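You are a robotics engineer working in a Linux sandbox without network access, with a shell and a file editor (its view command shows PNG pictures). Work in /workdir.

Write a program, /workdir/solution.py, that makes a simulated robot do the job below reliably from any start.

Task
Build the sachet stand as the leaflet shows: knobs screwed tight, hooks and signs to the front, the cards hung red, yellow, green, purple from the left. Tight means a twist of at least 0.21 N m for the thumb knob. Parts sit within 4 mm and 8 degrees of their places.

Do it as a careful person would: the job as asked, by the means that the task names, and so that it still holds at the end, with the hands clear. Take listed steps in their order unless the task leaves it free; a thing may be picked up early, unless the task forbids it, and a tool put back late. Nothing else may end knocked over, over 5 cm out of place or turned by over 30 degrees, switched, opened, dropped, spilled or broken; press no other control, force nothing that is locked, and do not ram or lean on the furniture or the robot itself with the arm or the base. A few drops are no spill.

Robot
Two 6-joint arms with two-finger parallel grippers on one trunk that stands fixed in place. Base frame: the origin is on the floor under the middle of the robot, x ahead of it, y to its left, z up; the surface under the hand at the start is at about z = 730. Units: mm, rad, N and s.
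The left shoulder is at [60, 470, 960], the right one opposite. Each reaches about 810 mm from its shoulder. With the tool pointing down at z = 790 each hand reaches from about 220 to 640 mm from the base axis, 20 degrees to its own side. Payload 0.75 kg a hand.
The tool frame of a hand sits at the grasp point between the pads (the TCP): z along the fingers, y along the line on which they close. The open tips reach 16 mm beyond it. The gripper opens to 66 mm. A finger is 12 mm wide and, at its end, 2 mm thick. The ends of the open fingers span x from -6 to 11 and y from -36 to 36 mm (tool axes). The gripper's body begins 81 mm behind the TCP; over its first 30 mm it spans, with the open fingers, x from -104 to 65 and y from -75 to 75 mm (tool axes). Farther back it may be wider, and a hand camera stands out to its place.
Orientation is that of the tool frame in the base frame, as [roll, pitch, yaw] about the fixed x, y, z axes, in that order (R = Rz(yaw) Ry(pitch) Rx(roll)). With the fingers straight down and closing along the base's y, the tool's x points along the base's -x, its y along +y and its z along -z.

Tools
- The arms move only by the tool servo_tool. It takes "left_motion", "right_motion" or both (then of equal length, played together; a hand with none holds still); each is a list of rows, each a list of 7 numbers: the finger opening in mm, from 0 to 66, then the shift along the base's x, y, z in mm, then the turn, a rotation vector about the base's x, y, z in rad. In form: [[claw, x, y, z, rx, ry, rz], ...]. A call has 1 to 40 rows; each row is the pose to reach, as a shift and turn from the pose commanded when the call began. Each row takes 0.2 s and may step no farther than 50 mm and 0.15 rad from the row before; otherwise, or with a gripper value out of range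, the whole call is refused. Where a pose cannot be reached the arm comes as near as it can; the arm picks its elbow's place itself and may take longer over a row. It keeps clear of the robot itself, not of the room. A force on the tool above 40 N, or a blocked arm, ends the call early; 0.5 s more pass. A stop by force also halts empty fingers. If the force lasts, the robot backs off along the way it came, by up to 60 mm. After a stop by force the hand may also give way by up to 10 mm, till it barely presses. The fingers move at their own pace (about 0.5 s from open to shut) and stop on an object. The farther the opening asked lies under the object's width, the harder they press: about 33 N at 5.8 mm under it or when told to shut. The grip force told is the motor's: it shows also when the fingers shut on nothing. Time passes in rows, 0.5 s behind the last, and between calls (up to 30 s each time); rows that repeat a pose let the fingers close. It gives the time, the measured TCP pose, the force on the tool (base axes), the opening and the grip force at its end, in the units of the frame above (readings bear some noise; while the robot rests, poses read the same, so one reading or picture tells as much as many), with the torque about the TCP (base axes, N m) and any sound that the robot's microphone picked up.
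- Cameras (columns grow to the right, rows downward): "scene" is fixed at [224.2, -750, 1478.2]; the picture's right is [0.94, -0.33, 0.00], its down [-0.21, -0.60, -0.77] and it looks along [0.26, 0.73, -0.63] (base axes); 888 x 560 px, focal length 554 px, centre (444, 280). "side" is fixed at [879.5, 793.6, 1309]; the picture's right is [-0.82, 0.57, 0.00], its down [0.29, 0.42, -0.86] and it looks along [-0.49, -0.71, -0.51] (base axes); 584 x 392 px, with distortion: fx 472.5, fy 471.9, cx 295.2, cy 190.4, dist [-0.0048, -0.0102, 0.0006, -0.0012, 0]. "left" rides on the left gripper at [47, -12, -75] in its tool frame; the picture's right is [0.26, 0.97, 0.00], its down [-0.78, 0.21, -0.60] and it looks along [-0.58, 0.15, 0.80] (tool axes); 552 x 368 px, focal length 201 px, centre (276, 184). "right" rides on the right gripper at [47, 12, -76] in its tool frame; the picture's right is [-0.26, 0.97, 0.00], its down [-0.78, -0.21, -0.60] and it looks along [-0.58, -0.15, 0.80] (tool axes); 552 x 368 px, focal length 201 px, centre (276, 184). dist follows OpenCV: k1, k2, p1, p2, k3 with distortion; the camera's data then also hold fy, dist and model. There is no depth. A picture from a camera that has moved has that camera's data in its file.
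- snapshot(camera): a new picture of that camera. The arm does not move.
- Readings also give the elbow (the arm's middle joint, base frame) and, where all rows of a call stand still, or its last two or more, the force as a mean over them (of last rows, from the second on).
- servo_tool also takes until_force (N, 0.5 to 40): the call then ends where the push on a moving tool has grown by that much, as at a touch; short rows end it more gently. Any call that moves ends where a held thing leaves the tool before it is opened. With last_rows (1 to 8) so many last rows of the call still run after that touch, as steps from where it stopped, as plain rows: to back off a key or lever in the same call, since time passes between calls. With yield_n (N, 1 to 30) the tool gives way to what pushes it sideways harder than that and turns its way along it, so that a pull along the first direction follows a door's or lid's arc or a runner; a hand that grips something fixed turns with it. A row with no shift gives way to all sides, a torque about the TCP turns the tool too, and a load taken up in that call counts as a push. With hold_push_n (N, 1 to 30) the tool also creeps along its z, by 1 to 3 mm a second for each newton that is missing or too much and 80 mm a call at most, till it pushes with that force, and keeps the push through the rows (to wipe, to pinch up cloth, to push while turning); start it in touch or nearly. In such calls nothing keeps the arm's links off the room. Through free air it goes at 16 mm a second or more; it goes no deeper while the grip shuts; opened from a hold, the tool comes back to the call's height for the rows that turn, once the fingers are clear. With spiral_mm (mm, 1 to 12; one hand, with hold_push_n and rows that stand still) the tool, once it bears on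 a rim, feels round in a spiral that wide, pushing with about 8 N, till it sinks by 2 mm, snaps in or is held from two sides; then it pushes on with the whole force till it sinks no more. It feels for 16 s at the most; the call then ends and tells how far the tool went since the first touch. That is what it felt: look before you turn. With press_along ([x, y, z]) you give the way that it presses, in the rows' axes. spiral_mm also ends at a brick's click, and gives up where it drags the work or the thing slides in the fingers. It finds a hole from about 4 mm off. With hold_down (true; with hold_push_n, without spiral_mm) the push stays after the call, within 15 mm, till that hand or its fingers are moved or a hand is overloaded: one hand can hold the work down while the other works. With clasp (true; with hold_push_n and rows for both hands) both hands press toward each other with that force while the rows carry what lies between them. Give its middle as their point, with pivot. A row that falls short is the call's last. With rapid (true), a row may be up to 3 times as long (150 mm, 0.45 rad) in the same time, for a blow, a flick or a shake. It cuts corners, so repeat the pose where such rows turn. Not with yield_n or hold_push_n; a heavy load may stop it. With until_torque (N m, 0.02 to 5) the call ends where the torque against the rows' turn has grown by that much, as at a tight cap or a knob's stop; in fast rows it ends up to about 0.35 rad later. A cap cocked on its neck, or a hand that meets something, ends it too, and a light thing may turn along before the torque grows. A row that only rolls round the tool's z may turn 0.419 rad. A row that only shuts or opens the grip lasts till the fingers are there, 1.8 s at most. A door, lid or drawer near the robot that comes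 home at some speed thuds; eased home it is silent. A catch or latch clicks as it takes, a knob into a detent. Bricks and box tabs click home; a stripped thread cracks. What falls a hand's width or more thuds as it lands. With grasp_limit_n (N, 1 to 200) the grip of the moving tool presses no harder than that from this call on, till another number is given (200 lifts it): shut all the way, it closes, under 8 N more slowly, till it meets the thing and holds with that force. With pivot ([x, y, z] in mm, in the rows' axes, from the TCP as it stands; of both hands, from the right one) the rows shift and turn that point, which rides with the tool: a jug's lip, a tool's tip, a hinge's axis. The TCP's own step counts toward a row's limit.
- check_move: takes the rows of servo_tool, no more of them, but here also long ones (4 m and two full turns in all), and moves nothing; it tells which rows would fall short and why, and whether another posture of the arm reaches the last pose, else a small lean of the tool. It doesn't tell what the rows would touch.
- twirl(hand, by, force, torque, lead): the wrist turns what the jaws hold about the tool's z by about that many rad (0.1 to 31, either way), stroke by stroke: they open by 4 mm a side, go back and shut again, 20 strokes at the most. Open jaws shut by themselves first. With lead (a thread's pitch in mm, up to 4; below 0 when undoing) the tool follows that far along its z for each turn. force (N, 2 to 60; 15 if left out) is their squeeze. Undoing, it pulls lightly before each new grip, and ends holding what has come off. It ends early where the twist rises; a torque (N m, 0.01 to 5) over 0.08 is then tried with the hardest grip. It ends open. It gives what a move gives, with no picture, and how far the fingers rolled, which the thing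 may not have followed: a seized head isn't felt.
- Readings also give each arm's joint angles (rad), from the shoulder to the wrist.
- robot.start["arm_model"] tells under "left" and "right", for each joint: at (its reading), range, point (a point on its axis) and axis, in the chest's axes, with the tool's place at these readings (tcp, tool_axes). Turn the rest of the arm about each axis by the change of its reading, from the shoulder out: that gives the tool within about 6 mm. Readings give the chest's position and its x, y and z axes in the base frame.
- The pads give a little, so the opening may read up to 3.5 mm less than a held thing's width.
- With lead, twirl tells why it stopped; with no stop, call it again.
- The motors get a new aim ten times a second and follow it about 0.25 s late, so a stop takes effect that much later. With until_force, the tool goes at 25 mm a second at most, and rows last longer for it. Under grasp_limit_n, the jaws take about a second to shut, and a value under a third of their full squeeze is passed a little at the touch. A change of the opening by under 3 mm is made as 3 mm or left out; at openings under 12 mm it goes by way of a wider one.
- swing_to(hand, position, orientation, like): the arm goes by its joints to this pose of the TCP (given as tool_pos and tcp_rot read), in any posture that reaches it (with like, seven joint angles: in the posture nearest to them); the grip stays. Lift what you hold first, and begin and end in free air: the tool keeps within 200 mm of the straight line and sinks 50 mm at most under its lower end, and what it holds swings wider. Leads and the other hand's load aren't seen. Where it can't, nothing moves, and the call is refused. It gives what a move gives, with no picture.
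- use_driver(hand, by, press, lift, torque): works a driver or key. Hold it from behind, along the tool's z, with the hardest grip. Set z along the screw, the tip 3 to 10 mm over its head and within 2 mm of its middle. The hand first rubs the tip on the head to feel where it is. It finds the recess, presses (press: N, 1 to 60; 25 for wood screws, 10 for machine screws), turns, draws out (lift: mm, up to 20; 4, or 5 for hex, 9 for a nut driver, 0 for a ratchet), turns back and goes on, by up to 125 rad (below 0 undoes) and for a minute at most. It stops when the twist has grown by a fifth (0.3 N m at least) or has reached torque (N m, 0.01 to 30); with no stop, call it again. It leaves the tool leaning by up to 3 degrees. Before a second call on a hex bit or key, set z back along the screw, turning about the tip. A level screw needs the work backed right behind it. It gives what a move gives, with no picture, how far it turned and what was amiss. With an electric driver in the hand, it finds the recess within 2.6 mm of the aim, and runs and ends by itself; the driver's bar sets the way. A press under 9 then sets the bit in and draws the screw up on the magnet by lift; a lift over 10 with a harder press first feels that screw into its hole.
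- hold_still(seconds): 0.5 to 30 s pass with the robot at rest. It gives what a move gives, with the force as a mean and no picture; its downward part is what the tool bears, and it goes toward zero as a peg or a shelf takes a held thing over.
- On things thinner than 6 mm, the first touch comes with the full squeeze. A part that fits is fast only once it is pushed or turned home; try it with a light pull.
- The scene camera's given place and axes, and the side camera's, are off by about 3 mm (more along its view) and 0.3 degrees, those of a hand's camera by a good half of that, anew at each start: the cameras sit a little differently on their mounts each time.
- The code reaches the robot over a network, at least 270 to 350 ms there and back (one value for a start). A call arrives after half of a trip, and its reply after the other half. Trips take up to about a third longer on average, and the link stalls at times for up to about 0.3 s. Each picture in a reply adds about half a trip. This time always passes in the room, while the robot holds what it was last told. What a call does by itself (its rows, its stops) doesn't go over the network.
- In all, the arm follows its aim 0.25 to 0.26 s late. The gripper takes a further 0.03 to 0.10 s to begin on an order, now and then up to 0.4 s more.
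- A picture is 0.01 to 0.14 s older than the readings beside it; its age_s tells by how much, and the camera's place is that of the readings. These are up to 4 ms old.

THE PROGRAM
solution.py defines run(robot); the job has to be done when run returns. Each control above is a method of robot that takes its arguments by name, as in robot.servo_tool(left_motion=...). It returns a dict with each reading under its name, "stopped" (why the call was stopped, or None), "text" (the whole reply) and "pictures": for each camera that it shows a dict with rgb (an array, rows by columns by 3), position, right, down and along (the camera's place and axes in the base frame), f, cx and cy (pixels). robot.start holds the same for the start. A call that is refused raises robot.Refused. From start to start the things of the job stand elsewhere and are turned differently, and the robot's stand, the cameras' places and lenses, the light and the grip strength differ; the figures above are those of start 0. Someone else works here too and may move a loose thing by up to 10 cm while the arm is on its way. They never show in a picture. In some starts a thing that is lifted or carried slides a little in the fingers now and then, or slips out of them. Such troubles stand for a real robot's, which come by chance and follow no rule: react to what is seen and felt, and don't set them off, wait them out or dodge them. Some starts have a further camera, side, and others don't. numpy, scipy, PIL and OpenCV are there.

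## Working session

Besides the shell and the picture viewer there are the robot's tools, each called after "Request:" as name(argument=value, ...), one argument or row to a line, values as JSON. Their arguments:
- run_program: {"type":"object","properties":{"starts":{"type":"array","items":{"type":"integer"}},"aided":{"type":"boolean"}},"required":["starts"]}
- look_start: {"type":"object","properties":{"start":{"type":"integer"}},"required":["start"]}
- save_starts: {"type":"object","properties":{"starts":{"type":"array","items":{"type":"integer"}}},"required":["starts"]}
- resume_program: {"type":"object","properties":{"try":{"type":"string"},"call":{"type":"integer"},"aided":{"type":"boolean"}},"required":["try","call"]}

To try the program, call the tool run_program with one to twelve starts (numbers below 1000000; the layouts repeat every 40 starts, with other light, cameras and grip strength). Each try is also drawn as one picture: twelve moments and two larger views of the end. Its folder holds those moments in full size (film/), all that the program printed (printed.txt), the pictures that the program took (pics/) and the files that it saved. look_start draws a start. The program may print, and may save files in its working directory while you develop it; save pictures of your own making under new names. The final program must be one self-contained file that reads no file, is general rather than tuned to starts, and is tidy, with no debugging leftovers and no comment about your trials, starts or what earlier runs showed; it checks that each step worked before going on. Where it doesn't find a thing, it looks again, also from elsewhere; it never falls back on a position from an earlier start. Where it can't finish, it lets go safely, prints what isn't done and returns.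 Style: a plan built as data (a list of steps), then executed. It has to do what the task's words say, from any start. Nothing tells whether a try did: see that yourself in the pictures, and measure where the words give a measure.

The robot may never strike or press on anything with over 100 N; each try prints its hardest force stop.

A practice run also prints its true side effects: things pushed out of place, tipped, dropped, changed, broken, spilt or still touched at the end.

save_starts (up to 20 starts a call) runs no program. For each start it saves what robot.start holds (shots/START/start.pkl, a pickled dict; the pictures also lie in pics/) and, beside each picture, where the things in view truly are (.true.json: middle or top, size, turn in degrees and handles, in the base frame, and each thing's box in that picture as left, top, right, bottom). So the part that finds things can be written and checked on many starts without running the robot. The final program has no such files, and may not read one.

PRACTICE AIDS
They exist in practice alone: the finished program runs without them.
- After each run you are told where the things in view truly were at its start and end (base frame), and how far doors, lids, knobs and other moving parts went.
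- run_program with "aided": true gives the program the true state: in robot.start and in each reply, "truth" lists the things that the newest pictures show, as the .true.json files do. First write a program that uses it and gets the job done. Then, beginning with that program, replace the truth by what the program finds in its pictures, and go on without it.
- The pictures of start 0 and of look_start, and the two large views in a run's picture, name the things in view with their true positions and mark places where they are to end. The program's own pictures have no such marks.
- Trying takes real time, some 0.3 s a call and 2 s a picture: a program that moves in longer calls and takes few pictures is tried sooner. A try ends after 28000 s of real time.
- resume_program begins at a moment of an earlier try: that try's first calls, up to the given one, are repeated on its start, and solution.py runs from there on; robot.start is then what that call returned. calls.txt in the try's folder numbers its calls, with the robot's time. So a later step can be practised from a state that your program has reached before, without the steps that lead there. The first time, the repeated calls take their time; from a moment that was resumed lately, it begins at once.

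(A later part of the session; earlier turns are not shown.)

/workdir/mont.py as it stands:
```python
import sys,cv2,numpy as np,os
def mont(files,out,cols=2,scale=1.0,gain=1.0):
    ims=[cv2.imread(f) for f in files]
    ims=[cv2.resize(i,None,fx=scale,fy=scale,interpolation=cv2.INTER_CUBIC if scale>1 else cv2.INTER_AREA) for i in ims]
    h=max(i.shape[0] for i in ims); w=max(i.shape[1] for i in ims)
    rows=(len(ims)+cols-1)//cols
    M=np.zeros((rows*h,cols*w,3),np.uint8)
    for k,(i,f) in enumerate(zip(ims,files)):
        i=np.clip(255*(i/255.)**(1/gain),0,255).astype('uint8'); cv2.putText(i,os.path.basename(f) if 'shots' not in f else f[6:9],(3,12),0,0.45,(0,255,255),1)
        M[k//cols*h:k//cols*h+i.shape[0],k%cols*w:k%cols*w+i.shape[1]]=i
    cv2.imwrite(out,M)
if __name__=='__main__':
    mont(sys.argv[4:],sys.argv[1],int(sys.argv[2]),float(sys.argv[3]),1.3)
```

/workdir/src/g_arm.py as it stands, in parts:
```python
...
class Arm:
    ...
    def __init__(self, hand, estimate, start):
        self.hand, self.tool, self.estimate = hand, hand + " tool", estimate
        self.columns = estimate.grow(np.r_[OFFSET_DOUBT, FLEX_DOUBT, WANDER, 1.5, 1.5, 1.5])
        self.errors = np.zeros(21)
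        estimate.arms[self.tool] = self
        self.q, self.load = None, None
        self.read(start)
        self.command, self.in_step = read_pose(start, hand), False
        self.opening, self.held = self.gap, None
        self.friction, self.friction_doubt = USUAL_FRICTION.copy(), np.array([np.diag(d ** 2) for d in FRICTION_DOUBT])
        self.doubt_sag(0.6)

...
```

Request:
run_program(
  starts=[0,4,5,9,12,16,18,22,26,27,28,29],
  aided=true,
)

```text
start 0: the program ran to its end; ended at 42 s after 21 calls; force stops 0; side effects: none; picture: runs/037_start0/film.png
truly, at the start (base frame, mm): sachet stand foot middle [444.0, -43.0, 755.0], turned 6.0 degrees; sachet price plate middle [331.0, -356.0, 764.0], turned -79.0 degrees; cross bar middle [399.0, 453.0, 745.0], turned -180.0 degrees; square post middle [532.0, 364.0, 851.0], turned -90.0 degrees; square post middle [532.0, 294.0, 851.0], turned -90.0 degrees; display hook middle [346.0, 358.0, 754.0], turned -90.0 degrees; display hook middle [346.0, 310.0, 754.0], turned -90.0 degrees; display hook middle [346.0, 262.0, 754.0], turned -90.0 degrees; display hook middle [347.0, 214.0, 754.0], turned -90.0 degrees; spice header middle [419.0, -339.0, 769.0], turned -79.0 degrees; chilli sachet card middle [536.0, -283.0, 813.0], turned -79.0 degrees; turmeric sachet card middle [560.0, -409.0, 813.0], turned -79.0 degrees; mint sachet card middle [524.0, -221.0, 813.0], turned -79.0 degrees; masala sachet card middle [548.0, -346.0, 813.0], turned -79.0 degrees; thumb knob middle [537.0, 229.0, 746.0], turned -90.0 degrees; thumb knob middle [467.0, 229.0, 746.0], turned -90.0 degrees
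truly, at the end (base frame, mm): sachet stand foot middle [444.0, -43.0, 755.0], turned 6.0 degrees; sachet price plate middle [331.0, -356.0, 764.0], turned -79.0 degrees; cross bar middle [399.0, 453.0, 745.0], turned -180.0 degrees; square post middle [532.0, 364.0, 851.0], turned -90.0 degrees; square post middle [532.0, 294.0, 851.0], turned -90.0 degrees; display hook middle [346.0, 358.0, 754.0], turned -90.0 degrees; display hook middle [346.0, 310.0, 754.0], turned -90.0 degrees; display hook middle [346.0, 262.0, 754.0], turned -90.0 degrees; display hook middle [347.0, 214.0, 754.0], turned -90.0 degrees; spice header middle [419.0, -339.0, 769.0], turned -79.0 degrees; chilli sachet card middle [536.0, -283.0, 813.0], turned -79.0 degrees; turmeric sachet card middle [560.0, -409.0, 813.0], turned -79.0 degrees; mint sachet card middle [524.0, -221.0, 813.0], turned -79.0 degrees; masala sachet card middle [548.0, -346.0, 813.0], turned -79.0 degrees; thumb knob middle [537.0, 229.0, 746.0], turned -90.0 degrees; thumb knob middle [467.0, 229.0, 746.0], turned -90.0 degrees
wall 18:23:24 30.10727834701538 cpu 1.169036262 clock 41.8 calls 21

start 4: the program crashed; ended at 1 s after 1 calls; force stops 0; side effects: none; picture: runs/037_start4/film.png
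truly, at the start (base frame, mm): sachet stand foot middle [514.0, -196.0, 755.0], turned -166.0 degrees; sachet price plate middle [387.0, -526.0, 764.0], turned -77.0 degrees; cross bar middle [637.0, 270.0, 741.0], turned -89.0 degrees; square post middle [583.0, 206.0, 851.0], turned -89.0 degrees; square post middle [585.0, 136.0, 851.0], turned -89.0 degrees; display hook middle [425.0, 225.0, 743.0], turned -114.0 degrees; display hook middle [399.0, 149.0, 754.0], turned -89.0 degrees; display hook middle [400.0, 101.0, 754.0], turned -89.0 degrees; display hook middle [443.0, 57.0, 749.0], turned 91.0 degrees; spice header middle [475.0, -506.0, 769.0], turned -77.0 degrees; chilli sachet card middle [589.0, -447.0, 813.0], turned -77.0 degrees; turmeric sachet card middle [618.0, -572.0, 813.0], turned -77.0 degrees; mint sachet card middle [575.0, -384.0, 813.0], turned -77.0 degrees; masala sachet card middle [603.0, -509.0, 813.0], turned -77.0 degrees; thumb knob middle [591.0, 71.0, 746.0], turned -89.0 degrees; thumb knob middle [521.0, 70.0, 746.0], turned -89.0 degrees
truly, at the end (base frame, mm): sachet stand foot middle [514.0, -196.0, 755.0], turned -166.0 degrees; sachet price plate middle [387.0, -526.0, 764.0], turned -77.0 degrees; cross bar middle [637.0, 270.0, 741.0], turned -89.0 degrees; square post middle [583.0, 206.0, 851.0], turned -89.0 degrees; square post middle [585.0, 136.0, 851.0], turned -89.0 degrees; display hook middle [425.0, 225.0, 743.0], turned -114.0 degrees; display hook middle [399.0, 149.0, 754.0], turned -89.0 degrees; display hook middle [400.0, 101.0, 754.0], turned -89.0 degrees; display hook middle [443.0, 57.0, 749.0], turned 91.0 degrees; spice header middle [475.0, -506.0, 769.0], turned -77.0 degrees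; chilli sachet card middle [589.0, -447.0, 813.0], turned -77.0 degrees; turmeric sachet card middle [618.0, -572.0, 813.0], turned -77.0 degrees; mint sachet card middle [575.0, -384.0, 813.0], turned -77.0 degrees; masala sachet card middle [603.0, -509.0, 813.0], turned -77.0 degrees; thumb knob middle [591.0, 71.0, 746.0], turned -89.0 degrees; thumb knob middle [521.0, 70.0, 746.0], turned -89.0 degrees
Traceback (most recent call last):
  File "solution.py", line 2066, in run
    c.slide(h,shifted(c.arms[h].true_pose(),(1060-c.arms[h].true_pose()[2,3])*Z),30)
    ~~~~~~~^^^^^^^^^^^^^^^^^^^^^^^^^^^^^^^^^^^^^^^^^^^^^^^^^^^^^^^^^^^^^^^^^^^^^^^^^
  File "solution.py", line 1087, in slide
    self.follow(hand, self.line(hand, T, pace, point))
    ~~~~~~~~~~~^^^^^^^^^^^^^^^^^^^^^^^^^^^^^^^^^^^^^^^
  File "solution.py", line 2017, in follow_
    a=s.arms[hand]; q0=a.q.copy(); f0=np.c_[a.lead(path[-1]),a.lead(path[-1],1)-a.lead(path[-1])]; cm=a.commands(path); r=_follow(s,hand,path,**k)
                                                                                                                          ~~~~~~~^^^^^^^^^^^^^^^^^
  File "solution.py", line 1045, in follow
    stopped = self.send(hand, [*commands, commands[-1], commands[-1], path[-1] + arm.lead(path[-1])])
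  File "solution.py", line 1015, in send
    reply = self.call("servo_tool", **{hand + "_motion": rows}, **options)
  File "solution.py", line 999, in call
    reply = getattr(self.robot, control)(**arguments)
  File "solution.py", line 1909, in f
    CALLS[0]+=1; r=getattr(s._r,n)(**k); CLOCK[0]=r.get('clock',CLOCK[0]); s._truth(r)
                   ~~~~~~~~~~~~~~~^^^^^
Refused: 66.1 is not a number from 0 to 66

start 5: the program ran to its end; ended at 48 s after 21 calls; force stops 0; side effects: none; picture: runs/037_start5/film.png
truly, at the start (base frame, mm): sachet stand foot middle [432.0, -127.0, 755.0], turned -16.0 degrees; sachet price plate middle [338.0, -501.0, 764.0], turned -79.0 degrees; cross bar middle [493.0, 281.0, 745.0], turned 77.0 degrees; square post middle [549.0, 218.0, 851.0], turned -97.0 degrees; square post middle [541.0, 148.0, 851.0], turned -97.0 degrees; display hook middle [364.0, 235.0, 754.0], turned -97.0 degrees; display hook middle [358.0, 187.0, 754.0], turned -97.0 degrees; display hook middle [353.0, 139.0, 754.0], turned -97.0 degrees; display hook middle [347.0, 92.0, 754.0], turned -97.0 degrees; spice header middle [427.0, -484.0, 769.0], turned -79.0 degrees; chilli sachet card middle [543.0, -429.0, 813.0], turned -79.0 degrees; turmeric sachet card middle [568.0, -554.0, 813.0], turned -79.0 degrees; mint sachet card middle [531.0, -366.0, 813.0], turned -79.0 degrees; masala sachet card middle [555.0, -491.0, 813.0], turned -79.0 degrees; thumb knob middle [517.0, 77.0, 746.0], turned -45.0 degrees; thumb knob middle [468.0, 91.0, 746.0], turned -97.0 degrees
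truly, at the end (base frame, mm): sachet stand foot middle [432.0, -127.0, 755.0], turned -16.0 degrees; sachet price plate middle [338.0, -501.0, 764.0], turned -79.0 degrees; cross bar middle [493.0, 281.0, 745.0], turned 77.0 degrees; square post middle [549.0, 218.0, 851.0], turned -97.0 degrees; square post middle [541.0, 148.0, 851.0], turned -97.0 degrees; display hook middle [364.0, 235.0, 754.0], turned -97.0 degrees; display hook middle [358.0, 187.0, 754.0], turned -97.0 degrees; display hook middle [353.0, 139.0, 754.0], turned -97.0 degrees; display hook middle [347.0, 92.0, 754.0], turned -97.0 degrees; spice header middle [427.0, -484.0, 769.0], turned -79.0 degrees; chilli sachet card middle [543.0, -429.0, 813.0], turned -79.0 degrees; turmeric sachet card middle [568.0, -554.0, 813.0], turned -79.0 degrees; mint sachet card middle [531.0, -366.0, 813.0], turned -79.0 degrees; masala sachet card middle [555.0, -491.0, 813.0], turned -79.0 degrees; thumb knob middle [517.0, 77.0, 746.0], turned -45.0 degrees; thumb knob middle [468.0, 91.0, 746.0], turned -97.0 degrees
wall 18:22:58 38.115082025527954 cpu 3.479730833 clock 47.3 calls 21

start 9: the program ran to its end; ended at 46 s after 21 calls; force stops 0; side effects: none; picture: runs/037_start9/film.png
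truly, at the start (base frame, mm): sachet stand foot middle [524.0, -112.0, 755.0], turned 91.0 degrees; sachet price plate middle [335.0, -420.0, 764.0], turned -97.0 degrees; cross bar middle [614.0, 318.0, 750.0], turned -3.0 degrees; square post middle [591.0, 244.0, 851.0], turned -91.0 degrees; square post middle [589.0, 174.0, 851.0], turned -91.0 degrees; display hook middle [484.0, 262.0, 743.0], turned 88.0 degrees; display hook middle [404.0, 195.0, 754.0], turned -91.0 degrees; display hook middle [403.0, 147.0, 754.0], turned -91.0 degrees; display hook middle [402.0, 99.0, 754.0], turned -91.0 degrees; spice header middle [424.0, -430.0, 769.0], turned -97.0 degrees; chilli sachet card middle [552.0, -413.0, 813.0], turned -97.0 degrees; turmeric sachet card middle [537.0, -540.0, 813.0], turned -97.0 degrees; mint sachet card middle [559.0, -349.0, 813.0], turned -97.0 degrees; masala sachet card middle [545.0, -477.0, 813.0], turned -97.0 degrees; thumb knob middle [593.0, 109.0, 746.0], turned -91.0 degrees; thumb knob middle [540.0, 123.0, 746.0], turned 89.0 degrees
truly, at the end (base frame, mm): sachet stand foot middle [524.0, -112.0, 755.0], turned 91.0 degrees; sachet price plate middle [335.0, -420.0, 764.0], turned -97.0 degrees; cross bar middle [614.0, 318.0, 750.0], turned -3.0 degrees; square post middle [591.0, 244.0, 851.0], turned -91.0 degrees; square post middle [589.0, 174.0, 851.0], turned -91.0 degrees; display hook middle [484.0, 262.0, 743.0], turned 88.0 degrees; display hook middle [404.0, 195.0, 754.0], turned -91.0 degrees; display hook middle [403.0, 147.0, 754.0], turned -91.0 degrees; display hook middle [402.0, 99.0, 754.0], turned -91.0 degrees; spice header middle [424.0, -430.0, 769.0], turned -97.0 degrees; chilli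 sachet card middle [552.0, -413.0, 813.0], turned -97.0 degrees; turmeric sachet card middle [537.0, -540.0, 813.0], turned -97.0 degrees; mint sachet card middle [559.0, -349.0, 813.0], turned -97.0 degrees; masala sachet card middle [545.0, -477.0, 813.0], turned -97.0 degrees; thumb knob middle [593.0, 109.0, 746.0], turned -91.0 degrees; thumb knob middle [540.0, 123.0, 746.0], turned 89.0 degrees
wall 18:23:11 36.23419117927551 cpu 3.443592746 clock 45.4 calls 21

start 12: the program crashed; ended at 1 s after 1 calls; force stops 0; side effects: none; picture: runs/037_start12/film.png
truly, at the start (base frame, mm): sachet stand foot middle [444.0, -26.0, 755.0], turned 28.0 degrees; sachet price plate middle [334.0, -375.0, 764.0], turned -84.0 degrees; cross bar middle [452.0, 419.0, 745.0], turned 98.0 degrees; square post middle [554.0, 337.0, 851.0], turned -87.0 degrees; square post middle [558.0, 267.0, 851.0], turned -87.0 degrees; display hook middle [369.0, 322.0, 754.0], turned -87.0 degrees; display hook middle [372.0, 274.0, 754.0], turned -87.0 degrees; display hook middle [374.0, 226.0, 754.0], turned -87.0 degrees; display hook middle [377.0, 178.0, 754.0], turned -87.0 degrees; spice header middle [423.0, -367.0, 769.0], turned -84.0 degrees; chilli sachet card middle [545.0, -323.0, 813.0], turned -84.0 degrees; turmeric sachet card middle [557.0, -450.0, 813.0], turned -84.0 degrees; mint sachet card middle [538.0, -259.0, 813.0], turned -84.0 degrees; masala sachet card middle [551.0, -386.0, 813.0], turned -84.0 degrees; thumb knob middle [567.0, 203.0, 746.0], turned -87.0 degrees; thumb knob middle [497.0, 199.0, 746.0], turned -87.0 degrees
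truly, at the end (base frame, mm): sachet stand foot middle [444.0, -26.0, 755.0], turned 28.0 degrees; sachet price plate middle [334.0, -375.0, 764.0], turned -84.0 degrees; cross bar middle [452.0, 419.0, 745.0], turned 98.0 degrees; square post middle [554.0, 337.0, 851.0], turned -87.0 degrees; square post middle [558.0, 267.0, 851.0], turned -87.0 degrees; display hook middle [369.0, 322.0, 754.0], turned -87.0 degrees; display hook middle [372.0, 274.0, 754.0], turned -87.0 degrees; display hook middle [374.0, 226.0, 754.0], turned -87.0 degrees; display hook middle [377.0, 178.0, 754.0], turned -87.0 degrees; spice header middle [423.0, -367.0, 769.0], turned -84.0 degrees; chilli sachet card middle [545.0, -323.0, 813.0], turned -84.0 degrees; turmeric sachet card middle [557.0, -450.0, 813.0], turned -84.0 degrees; mint sachet card middle [538.0, -259.0, 813.0], turned -84.0 degrees; masala sachet card middle [551.0, -386.0, 813.0], turned -84.0 degrees; thumb knob middle [567.0, 203.0, 746.0], turned -87.0 degrees; thumb knob middle [497.0, 199.0, 746.0], turned -87.0 degrees
Traceback (most recent call last):
  File "solution.py", line 2066, in run
    c.slide(h,shifted(c.arms[h].true_pose(),(1060-c.arms[h].true_pose()[2,3])*Z),30)
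    ~~~~~~~^^^^^^^^^^^^^^^^^^^^^^^^^^^^^^^^^^^^^^^^^^^^^^^^^^^^^^^^^^^^^^^^^^^^^^^^^
  File "solution.py", line 1087, in slide
    self.follow(hand, self.line(hand, T, pace, point))
    ~~~~~~~~~~~^^^^^^^^^^^^^^^^^^^^^^^^^^^^^^^^^^^^^^^
  File "solution.py", line 2017, in follow_
    a=s.arms[hand]; q0=a.q.copy(); f0=np.c_[a.lead(path[-1]),a.lead(path[-1],1)-a.lead(path[-1])]; cm=a.commands(path); r=_follow(s,hand,path,**k)
                                                                                                                          ~~~~~~~^^^^^^^^^^^^^^^^^
  File "solution.py", line 1045, in follow
    stopped = self.send(hand, [*commands, commands[-1], commands[-1], path[-1] + arm.lead(path[-1])])
  File "solution.py", line 1015, in send
    reply = self.call("servo_tool", **{hand + "_motion": rows}, **options)
  File "solution.py", line 999, in call
    reply = getattr(self.robot, control)(**arguments)
  File "solution.py", line 1909, in f
    CALLS[0]+=1; r=getattr(s._r,n)(**k); CLOCK[0]=r.get('clock',CLOCK[0]); s._truth(r)
                   ~~~~~~~~~~~~~~~^^^^^
Refused: 66.1 is not a number from 0 to 66

start 16: the program ran to its end; ended at 43 s after 21 calls; force stops 0; side effects: none; picture: runs/037_start16/film.png
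truly, at the start (base frame, mm): sachet stand foot middle [478.0, -27.0, 755.0], turned -16.0 degrees; sachet price plate middle [384.0, -391.0, 764.0], turned -95.0 degrees; cross bar middle [647.0, 399.0, 742.0], turned -23.0 degrees; square post middle [611.0, 309.0, 851.0], turned -100.0 degrees; square post middle [599.0, 240.0, 851.0], turned -100.0 degrees; display hook middle [427.0, 336.0, 754.0], turned -100.0 degrees; display hook middle [419.0, 288.0, 754.0], turned -100.0 degrees; display hook middle [430.0, 239.0, 749.0], turned -100.0 degrees; display hook middle [403.0, 194.0, 754.0], turned -100.0 degrees; spice header middle [474.0, -399.0, 769.0], turned -95.0 degrees; chilli sachet card middle [601.0, -379.0, 813.0], turned -95.0 degrees; turmeric sachet card middle [590.0, -506.0, 813.0], turned -95.0 degrees; mint sachet card middle [607.0, -315.0, 813.0], turned -95.0 degrees; masala sachet card middle [596.0, -443.0, 813.0], turned -95.0 degrees; thumb knob middle [593.0, 175.0, 746.0], turned -100.0 degrees; thumb knob middle [511.0, 194.0, 746.0], turned 170.0 degrees
truly, at the end (base frame, mm): sachet stand foot middle [478.0, -27.0, 755.0], turned -16.0 degrees; sachet price plate middle [384.0, -391.0, 764.0], turned -95.0 degrees; cross bar middle [647.0, 399.0, 742.0], turned -23.0 degrees; square post middle [611.0, 309.0, 851.0], turned -100.0 degrees; square post middle [599.0, 240.0, 851.0], turned -100.0 degrees; display hook middle [427.0, 336.0, 754.0], turned -100.0 degrees; display hook middle [419.0, 288.0, 754.0], turned -100.0 degrees; display hook middle [430.0, 239.0, 749.0], turned -100.0 degrees; display hook middle [403.0, 194.0, 754.0], turned -100.0 degrees; spice header middle [474.0, -399.0, 769.0], turned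 -95.0 degrees; chilli sachet card middle [601.0, -379.0, 813.0], turned -95.0 degrees; turmeric sachet card middle [590.0, -506.0, 813.0], turned -95.0 degrees; mint sachet card middle [607.0, -315.0, 813.0], turned -95.0 degrees; masala sachet card middle [596.0, -443.0, 813.0], turned -95.0 degrees; thumb knob middle [593.0, 175.0, 746.0], turned -100.0 degrees; thumb knob middle [511.0, 194.0, 746.0], turned 170.0 degrees
wall 18:23:26 30.52071523666382 cpu 1.239184265 clock 42.6 calls 21

start 18: the program ran to its end; ended at 42 s after 21 calls; force stops 0; side effects: none; picture: runs/037_start18/film.png
truly, at the start (base frame, mm): sachet stand foot middle [463.0, -61.0, 755.0], turned 62.0 degrees; sachet price plate middle [373.0, -396.0, 764.0], turned -86.0 degrees; cross bar middle [472.0, 395.0, 746.0], turned -18.0 degrees; square post middle [615.0, 305.0, 851.0], turned -90.0 degrees; square post middle [615.0, 235.0, 851.0], turned -90.0 degrees; display hook middle [429.0, 300.0, 754.0], turned -90.0 degrees; display hook middle [429.0, 252.0, 754.0], turned -90.0 degrees; display hook middle [465.0, 209.0, 750.0], turned -86.0 degrees; display hook middle [429.0, 156.0, 754.0], turned -90.0 degrees; spice header middle [463.0, -389.0, 769.0], turned -86.0 degrees; chilli sachet card middle [585.0, -348.0, 813.0], turned -86.0 degrees; turmeric sachet card middle [595.0, -476.0, 813.0], turned -86.0 degrees; mint sachet card middle [580.0, -284.0, 813.0], turned -86.0 degrees; masala sachet card middle [590.0, -412.0, 813.0], turned -86.0 degrees; thumb knob middle [620.0, 170.0, 746.0], turned -90.0 degrees; thumb knob middle [569.0, 171.0, 746.0], turned -159.0 degrees
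truly, at the end (base frame, mm): sachet stand foot middle [463.0, -61.0, 755.0], turned 62.0 degrees; sachet price plate middle [373.0, -396.0, 764.0], turned -86.0 degrees; cross bar middle [472.0, 395.0, 746.0], turned -18.0 degrees; square post middle [615.0, 305.0, 851.0], turned -90.0 degrees; square post middle [615.0, 235.0, 851.0], turned -90.0 degrees; display hook middle [429.0, 300.0, 754.0], turned -90.0 degrees; display hook middle [429.0, 252.0, 754.0], turned -90.0 degrees; display hook middle [465.0, 209.0, 750.0], turned -86.0 degrees; display hook middle [429.0, 156.0, 754.0], turned -90.0 degrees; spice header middle [463.0, -389.0, 769.0], turned -86.0 degrees; chilli sachet card middle [585.0, -348.0, 813.0], turned -86.0 degrees; turmeric sachet card middle [595.0, -476.0, 813.0], turned -86.0 degrees; mint sachet card middle [580.0, -284.0, 813.0], turned -86.0 degrees; masala sachet card middle [590.0, -412.0, 813.0], turned -86.0 degrees; thumb knob middle [620.0, 170.0, 746.0], turned -90.0 degrees; thumb knob middle [569.0, 171.0, 746.0], turned -159.0 degrees
wall 18:23:11 31.142102479934692 cpu 1.204227345 clock 41.8 calls 21

start 22: the program ran to its end; ended at 44 s after 21 calls; force stops 0; side effects: none; picture: runs/037_start22/film.png
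truly, at the start (base frame, mm): sachet stand foot middle [482.0, -1.0, 755.0], turned 179.0 degrees; sachet price plate middle [369.0, -277.0, 764.0], turned -89.0 degrees; cross bar middle [507.0, 482.0, 753.0], turned -4.0 degrees; square post middle [614.0, 422.0, 851.0], turned -94.0 degrees; square post middle [609.0, 352.0, 851.0], turned -94.0 degrees; display hook middle [428.0, 429.0, 754.0], turned -94.0 degrees; display hook middle [425.0, 382.0, 754.0], turned -94.0 degrees; display hook middle [422.0, 334.0, 754.0], turned -94.0 degrees; display hook middle [422.0, 257.0, 742.0], turned 76.0 degrees; spice header middle [459.0, -275.0, 769.0], turned -89.0 degrees; chilli sachet card middle [584.0, -241.0, 813.0], turned -89.0 degrees; turmeric sachet card middle [587.0, -368.0, 813.0], turned -89.0 degrees; mint sachet card middle [582.0, -177.0, 813.0], turned -89.0 degrees; masala sachet card middle [585.0, -305.0, 813.0], turned -89.0 degrees; thumb knob middle [610.0, 287.0, 746.0], turned -94.0 degrees; thumb knob middle [540.0, 292.0, 746.0], turned -94.0 degrees
truly, at the end (base frame, mm): sachet stand foot middle [482.0, -1.0, 755.0], turned 179.0 degrees; sachet price plate middle [369.0, -277.0, 764.0], turned -89.0 degrees; cross bar middle [507.0, 482.0, 753.0], turned -4.0 degrees; square post middle [614.0, 422.0, 851.0], turned -94.0 degrees; square post middle [609.0, 352.0, 851.0], turned -94.0 degrees; display hook middle [428.0, 429.0, 754.0], turned -94.0 degrees; display hook middle [425.0, 382.0, 754.0], turned -94.0 degrees; display hook middle [422.0, 334.0, 754.0], turned -94.0 degrees; display hook middle [422.0, 257.0, 742.0], turned 76.0 degrees; spice header middle [459.0, -275.0, 769.0], turned -89.0 degrees; chilli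 sachet card middle [584.0, -241.0, 813.0], turned -89.0 degrees; turmeric sachet card middle [587.0, -368.0, 813.0], turned -89.0 degrees; mint sachet card middle [582.0, -177.0, 813.0], turned -89.0 degrees; masala sachet card middle [585.0, -305.0, 813.0], turned -89.0 degrees; thumb knob middle [610.0, 287.0, 746.0], turned -94.0 degrees; thumb knob middle [540.0, 292.0, 746.0], turned -94.0 degrees
wall 18:22:59 33.16140270233154 cpu 1.273389195 clock 43.1 calls 21

start 26: the program crashed; ended at 1 s after 1 calls; force stops 0; side effects: none; picture: runs/037_start26/film.png
truly, at the start (base frame, mm): sachet stand foot middle [487.0, 1.0, 755.0], turned 89.0 degrees; sachet price plate middle [297.0, -362.0, 764.0], turned -76.0 degrees; cross bar middle [412.0, 449.0, 745.0], turned -75.0 degrees; square post middle [498.0, 400.0, 851.0], turned -85.0 degrees; square post middle [505.0, 331.0, 851.0], turned -85.0 degrees; display hook middle [314.0, 378.0, 754.0], turned -85.0 degrees; display hook middle [318.0, 331.0, 754.0], turned -85.0 degrees; display hook middle [323.0, 283.0, 754.0], turned -85.0 degrees; display hook middle [364.0, 255.0, 749.0], turned 95.0 degrees; spice header middle [384.0, -340.0, 769.0], turned -76.0 degrees; chilli sachet card middle [498.0, -278.0, 813.0], turned -76.0 degrees; turmeric sachet card middle [529.0, -402.0, 813.0], turned -76.0 degrees; mint sachet card middle [482.0, -216.0, 813.0], turned -76.0 degrees; masala sachet card middle [513.0, -340.0, 813.0], turned -76.0 degrees; thumb knob middle [516.0, 266.0, 746.0], turned -85.0 degrees; thumb knob middle [446.0, 260.0, 746.0], turned -85.0 degrees
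truly, at the end (base frame, mm): sachet stand foot middle [487.0, 1.0, 755.0], turned 89.0 degrees; sachet price plate middle [297.0, -362.0, 764.0], turned -76.0 degrees; cross bar middle [412.0, 449.0, 745.0], turned -75.0 degrees; square post middle [498.0, 400.0, 851.0], turned -85.0 degrees; square post middle [505.0, 331.0, 851.0], turned -85.0 degrees; display hook middle [314.0, 378.0, 754.0], turned -85.0 degrees; display hook middle [318.0, 331.0, 754.0], turned -85.0 degrees; display hook middle [323.0, 283.0, 754.0], turned -85.0 degrees; display hook middle [364.0, 255.0, 749.0], turned 95.0 degrees; spice header middle [384.0, -340.0, 769.0], turned -76.0 degrees; chilli sachet card middle [498.0, -278.0, 813.0], turned -76.0 degrees; turmeric sachet card middle [529.0, -402.0, 813.0], turned -76.0 degrees; mint sachet card middle [482.0, -216.0, 813.0], turned -76.0 degrees; masala sachet card middle [513.0, -340.0, 813.0], turned -76.0 degrees; thumb knob middle [516.0, 266.0, 746.0], turned -85.0 degrees; thumb knob middle [446.0, 260.0, 746.0], turned -85.0 degrees
Traceback (most recent call last):
  File "solution.py", line 2066, in run
    c.slide(h,shifted(c.arms[h].true_pose(),(1060-c.arms[h].true_pose()[2,3])*Z),30)
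    ~~~~~~~^^^^^^^^^^^^^^^^^^^^^^^^^^^^^^^^^^^^^^^^^^^^^^^^^^^^^^^^^^^^^^^^^^^^^^^^^
  File "solution.py", line 1087, in slide
    self.follow(hand, self.line(hand, T, pace, point))
    ~~~~~~~~~~~^^^^^^^^^^^^^^^^^^^^^^^^^^^^^^^^^^^^^^^
  File "solution.py", line 2017, in follow_
    a=s.arms[hand]; q0=a.q.copy(); f0=np.c_[a.lead(path[-1]),a.lead(path[-1],1)-a.lead(path[-1])]; cm=a.commands(path); r=_follow(s,hand,path,**k)
                                                                                                                          ~~~~~~~^^^^^^^^^^^^^^^^^
  File "solution.py", line 1045, in follow
    stopped = self.send(hand, [*commands, commands[-1], commands[-1], path[-1] + arm.lead(path[-1])])
  File "solution.py", line 1015, in send
    reply = self.call("servo_tool", **{hand + "_motion": rows}, **options)
  File "solution.py", line 999, in call
    reply = getattr(self.robot, control)(**arguments)
  File "solution.py", line 1909, in f
    CALLS[0]+=1; r=getattr(s._r,n)(**k); CLOCK[0]=r.get('clock',CLOCK[0]); s._truth(r)
                   ~~~~~~~~~~~~~~~^^^^^
Refused: 66.1 is not a number from 0 to 66

start 27: the program ran to its end; ended at 47 s after 21 calls; force stops 0; side effects: none; picture: runs/037_start27/film.png
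truly, at the start (base frame, mm): sachet stand foot middle [508.0, 7.0, 755.0], turned -20.0 degrees; sachet price plate middle [382.0, -367.0, 764.0], turned -84.0 degrees; cross bar middle [491.0, 414.0, 749.0], turned -7.0 degrees; square post middle [580.0, 333.0, 851.0], turned -87.0 degrees; square post middle [583.0, 263.0, 851.0], turned -87.0 degrees; display hook middle [394.0, 319.0, 754.0], turned -87.0 degrees; display hook middle [365.0, 265.0, 743.0], turned -108.0 degrees; display hook middle [399.0, 223.0, 754.0], turned -87.0 degrees; display hook middle [401.0, 175.0, 754.0], turned -87.0 degrees; spice header middle [472.0, -358.0, 769.0], turned -84.0 degrees; chilli sachet card middle [593.0, -313.0, 813.0], turned -84.0 degrees; turmeric sachet card middle [606.0, -441.0, 813.0], turned -84.0 degrees; mint sachet card middle [586.0, -250.0, 813.0], turned -84.0 degrees; masala sachet card middle [600.0, -377.0, 813.0], turned -84.0 degrees; thumb knob middle [609.0, 180.0, 746.0], turned 2.0 degrees; thumb knob middle [521.0, 195.0, 746.0], turned -87.0 degrees
truly, at the end (base frame, mm): sachet stand foot middle [508.0, 7.0, 755.0], turned -20.0 degrees; sachet price plate middle [382.0, -367.0, 764.0], turned -84.0 degrees; cross bar middle [491.0, 414.0, 749.0], turned -7.0 degrees; square post middle [580.0, 333.0, 851.0], turned -87.0 degrees; square post middle [583.0, 263.0, 851.0], turned -87.0 degrees; display hook middle [394.0, 319.0, 754.0], turned -87.0 degrees; display hook middle [365.0, 265.0, 743.0], turned -108.0 degrees; display hook middle [399.0, 223.0, 754.0], turned -87.0 degrees; display hook middle [401.0, 175.0, 754.0], turned -87.0 degrees; spice header middle [472.0, -358.0, 769.0], turned -84.0 degrees; chilli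 sachet card middle [593.0, -313.0, 813.0], turned -84.0 degrees; turmeric sachet card middle [606.0, -441.0, 813.0], turned -84.0 degrees; mint sachet card middle [586.0, -250.0, 813.0], turned -84.0 degrees; masala sachet card middle [600.0, -377.0, 813.0], turned -84.0 degrees; thumb knob middle [609.0, 180.0, 746.0], turned 2.0 degrees; thumb knob middle [521.0, 195.0, 746.0], turned -87.0 degrees
wall 18:22:59 37.15464162826538 cpu 3.765083133 clock 46.0 calls 21

start 28: the program crashed; ended at 1 s after 1 calls; force stops 0; side effects: none; picture: runs/037_start28/film.png
truly, at the start (base frame, mm): sachet stand foot middle [473.0, -5.0, 755.0], turned 133.0 degrees; sachet price plate middle [424.0, -397.0, 764.0], turned -83.0 degrees; cross bar middle [352.0, 320.0, 744.0], turned -89.0 degrees; square post middle [616.0, 352.0, 851.0], turned -89.0 degrees; square post middle [617.0, 282.0, 851.0], turned -89.0 degrees; display hook middle [431.0, 343.0, 755.0], turned -89.0 degrees; display hook middle [431.0, 295.0, 754.0], turned -89.0 degrees; display hook middle [432.0, 247.0, 754.0], turned -89.0 degrees; display hook middle [455.0, 188.0, 749.0], turned -105.0 degrees; spice header middle [513.0, -386.0, 769.0], turned -83.0 degrees; chilli sachet card middle [633.0, -339.0, 813.0], turned -83.0 degrees; turmeric sachet card middle [649.0, -466.0, 813.0], turned -83.0 degrees; mint sachet card middle [625.0, -275.0, 813.0], turned -83.0 degrees; masala sachet card middle [641.0, -402.0, 813.0], turned -83.0 degrees; thumb knob middle [631.0, 210.0, 746.0], turned 39.0 degrees; thumb knob middle [553.0, 216.0, 746.0], turned -89.0 degrees
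truly, at the end (base frame, mm): sachet stand foot middle [473.0, -5.0, 755.0], turned 133.0 degrees; sachet price plate middle [424.0, -397.0, 764.0], turned -83.0 degrees; cross bar middle [352.0, 320.0, 744.0], turned -89.0 degrees; square post middle [616.0, 352.0, 851.0], turned -89.0 degrees; square post middle [617.0, 282.0, 851.0], turned -89.0 degrees; display hook middle [431.0, 343.0, 755.0], turned -89.0 degrees; display hook middle [431.0, 295.0, 754.0], turned -89.0 degrees; display hook middle [432.0, 247.0, 754.0], turned -89.0 degrees; display hook middle [455.0, 188.0, 749.0], turned -105.0 degrees; spice header middle [513.0, -386.0, 769.0], turned -83.0 degrees; chilli sachet card middle [633.0, -339.0, 813.0], turned -83.0 degrees; turmeric sachet card middle [649.0, -466.0, 813.0], turned -83.0 degrees; mint sachet card middle [625.0, -275.0, 813.0], turned -83.0 degrees; masala sachet card middle [641.0, -402.0, 813.0], turned -83.0 degrees; thumb knob middle [631.0, 210.0, 746.0], turned 39.0 degrees; thumb knob middle [553.0, 216.0, 746.0], turned -89.0 degrees
Traceback (most recent call last):
  File "solution.py", line 2066, in run
    c.slide(h,shifted(c.arms[h].true_pose(),(1060-c.arms[h].true_pose()[2,3])*Z),30)
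    ~~~~~~~^^^^^^^^^^^^^^^^^^^^^^^^^^^^^^^^^^^^^^^^^^^^^^^^^^^^^^^^^^^^^^^^^^^^^^^^^
  File "solution.py", line 1087, in slide
    self.follow(hand, self.line(hand, T, pace, point))
    ~~~~~~~~~~~^^^^^^^^^^^^^^^^^^^^^^^^^^^^^^^^^^^^^^^
  File "solution.py", line 2017, in follow_
    a=s.arms[hand]; q0=a.q.copy(); f0=np.c_[a.lead(path[-1]),a.lead(path[-1],1)-a.lead(path[-1])]; cm=a.commands(path); r=_follow(s,hand,path,**k)
                                                                                                                          ~~~~~~~^^^^^^^^^^^^^^^^^
  File "solution.py", line 1045, in follow
    stopped = self.send(hand, [*commands, commands[-1], commands[-1], path[-1] + arm.lead(path[-1])])
  File "solution.py", line 1015, in send
    reply = self.call("servo_tool", **{hand + "_motion": rows}, **options)
  File "solution.py", line 999, in call
    reply = getattr(self.robot, control)(**arguments)
  File "solution.py", line 1909, in f
    CALLS[0]+=1; r=getattr(s._r,n)(**k); CLOCK[0]=r.get('clock',CLOCK[0]); s._truth(r)
                   ~~~~~~~~~~~~~~~^^^^^
Refused: 66.1 is not a number from 0 to 66

start 29: the program crashed; ended at 1 s after 1 calls; force stops 0; side effects: none; picture: runs/037_start29/film.png
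truly, at the start (base frame, mm): sachet stand foot middle [457.0, -10.0, 755.0], turned -103.0 degrees; sachet price plate middle [280.0, -330.0, 764.0], turned -89.0 degrees; cross bar middle [407.0, 444.0, 753.0], turned -5.0 degrees; square post middle [512.0, 382.0, 851.0], turned -95.0 degrees; square post middle [507.0, 313.0, 851.0], turned -95.0 degrees; display hook middle [343.0, 370.0, 755.0], turned -178.0 degrees; display hook middle [323.0, 344.0, 754.0], turned -95.0 degrees; display hook middle [319.0, 297.0, 754.0], turned -95.0 degrees; display hook middle [315.0, 249.0, 754.0], turned -95.0 degrees; spice header middle [370.0, -329.0, 769.0], turned -89.0 degrees; chilli sachet card middle [495.0, -295.0, 813.0], turned -89.0 degrees; turmeric sachet card middle [496.0, -423.0, 813.0], turned -89.0 degrees; mint sachet card middle [494.0, -231.0, 813.0], turned -89.0 degrees; masala sachet card middle [496.0, -359.0, 813.0], turned -89.0 degrees; thumb knob middle [497.0, 238.0, 746.0], turned -38.0 degrees; thumb knob middle [437.0, 253.0, 746.0], turned -95.0 degrees
truly, at the end (base frame, mm): sachet stand foot middle [457.0, -10.0, 755.0], turned -103.0 degrees; sachet price plate middle [280.0, -330.0, 764.0], turned -89.0 degrees; cross bar middle [407.0, 444.0, 753.0], turned -5.0 degrees; square post middle [512.0, 382.0, 851.0], turned -95.0 degrees; square post middle [507.0, 313.0, 851.0], turned -95.0 degrees; display hook middle [343.0, 370.0, 755.0], turned -178.0 degrees; display hook middle [323.0, 344.0, 754.0], turned -95.0 degrees; display hook middle [319.0, 297.0, 754.0], turned -95.0 degrees; display hook middle [315.0, 249.0, 754.0], turned -95.0 degrees; spice header middle [370.0, -329.0, 769.0], turned -89.0 degrees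; chilli sachet card middle [495.0, -295.0, 813.0], turned -89.0 degrees; turmeric sachet card middle [496.0, -423.0, 813.0], turned -89.0 degrees; mint sachet card middle [494.0, -231.0, 813.0], turned -89.0 degrees; masala sachet card middle [496.0, -359.0, 813.0], turned -89.0 degrees; thumb knob middle [497.0, 238.0, 746.0], turned -38.0 degrees; thumb knob middle [437.0, 253.0, 746.0], turned -95.0 degrees
Traceback (most recent call last):
  File "solution.py", line 2066, in run
    c.slide(h,shifted(c.arms[h].true_pose(),(1060-c.arms[h].true_pose()[2,3])*Z),30)
    ~~~~~~~^^^^^^^^^^^^^^^^^^^^^^^^^^^^^^^^^^^^^^^^^^^^^^^^^^^^^^^^^^^^^^^^^^^^^^^^^
  File "solution.py", line 1087, in slide
    self.follow(hand, self.line(hand, T, pace, point))
    ~~~~~~~~~~~^^^^^^^^^^^^^^^^^^^^^^^^^^^^^^^^^^^^^^^
  File "solution.py", line 2017, in follow_
    a=s.arms[hand]; q0=a.q.copy(); f0=np.c_[a.lead(path[-1]),a.lead(path[-1],1)-a.lead(path[-1])]; cm=a.commands(path); r=_follow(s,hand,path,**k)
                                                                                                                          ~~~~~~~^^^^^^^^^^^^^^^^^
  File "solution.py", line 1045, in follow
    stopped = self.send(hand, [*commands, commands[-1], commands[-1], path[-1] + arm.lead(path[-1])])
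  File "solution.py", line 1015, in send
    reply = self.call("servo_tool", **{hand + "_motion": rows}, **options)
  File "solution.py", line 999, in call
    reply = getattr(self.robot, control)(**arguments)
  File "solution.py", line 1909, in f
    CALLS[0]+=1; r=getattr(s._r,n)(**k); CLOCK[0]=r.get('clock',CLOCK[0]); s._truth(r)
                   ~~~~~~~~~~~~~~~^^^^^
Refused: 66.1 is not a number from 0 to 66
```

```bash
cd /workdir; grep -H wall runs/0{37,38,39,4?}_*/printed.txt
```

```text
runs/037_start0/printed.txt:wall 18:23:24 30.10727834701538 cpu 1.169036262 clock 41.8 calls 21
runs/037_start16/printed.txt:wall 18:23:26 30.52071523666382 cpu 1.239184265 clock 42.6 calls 21
runs/037_start18/printed.txt:wall 18:23:11 31.142102479934692 cpu 1.204227345 clock 41.8 calls 21
runs/037_start22/printed.txt:wall 18:22:59 33.16140270233154 cpu 1.273389195 clock 43.1 calls 21
runs/037_start27/printed.txt:wall 18:22:59 37.15464162826538 cpu 3.765083133 clock 46.0 calls 21
runs/037_start5/printed.txt:wall 18:22:58 38.115082025527954 cpu 3.479730833 clock 47.3 calls 21
runs/037_start9/printed.txt:wall 18:23:11 36.23419117927551 cpu 3.443592746 clock 45.4 calls 21grep: runs/038_*/printed.txt: No such file or directory
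grep: runs/039_*/printed.txt: No such file or directory
grep: runs/04?_*/printed.txt: No such file or directory
```

```bash
cd /workdir && sed -i 's/self.opening, self.held = self.gap, None/self.opening, self.held = min(self.gap, 66.0), None/' src/g_arm.py && python3 mont.py v/m.png 3 0.8 runs/037_start{9,27}/o/{park_left,rt_right,mid_*,lt_left,close0_left,close1_left}.png
```

```text
(no output)
```

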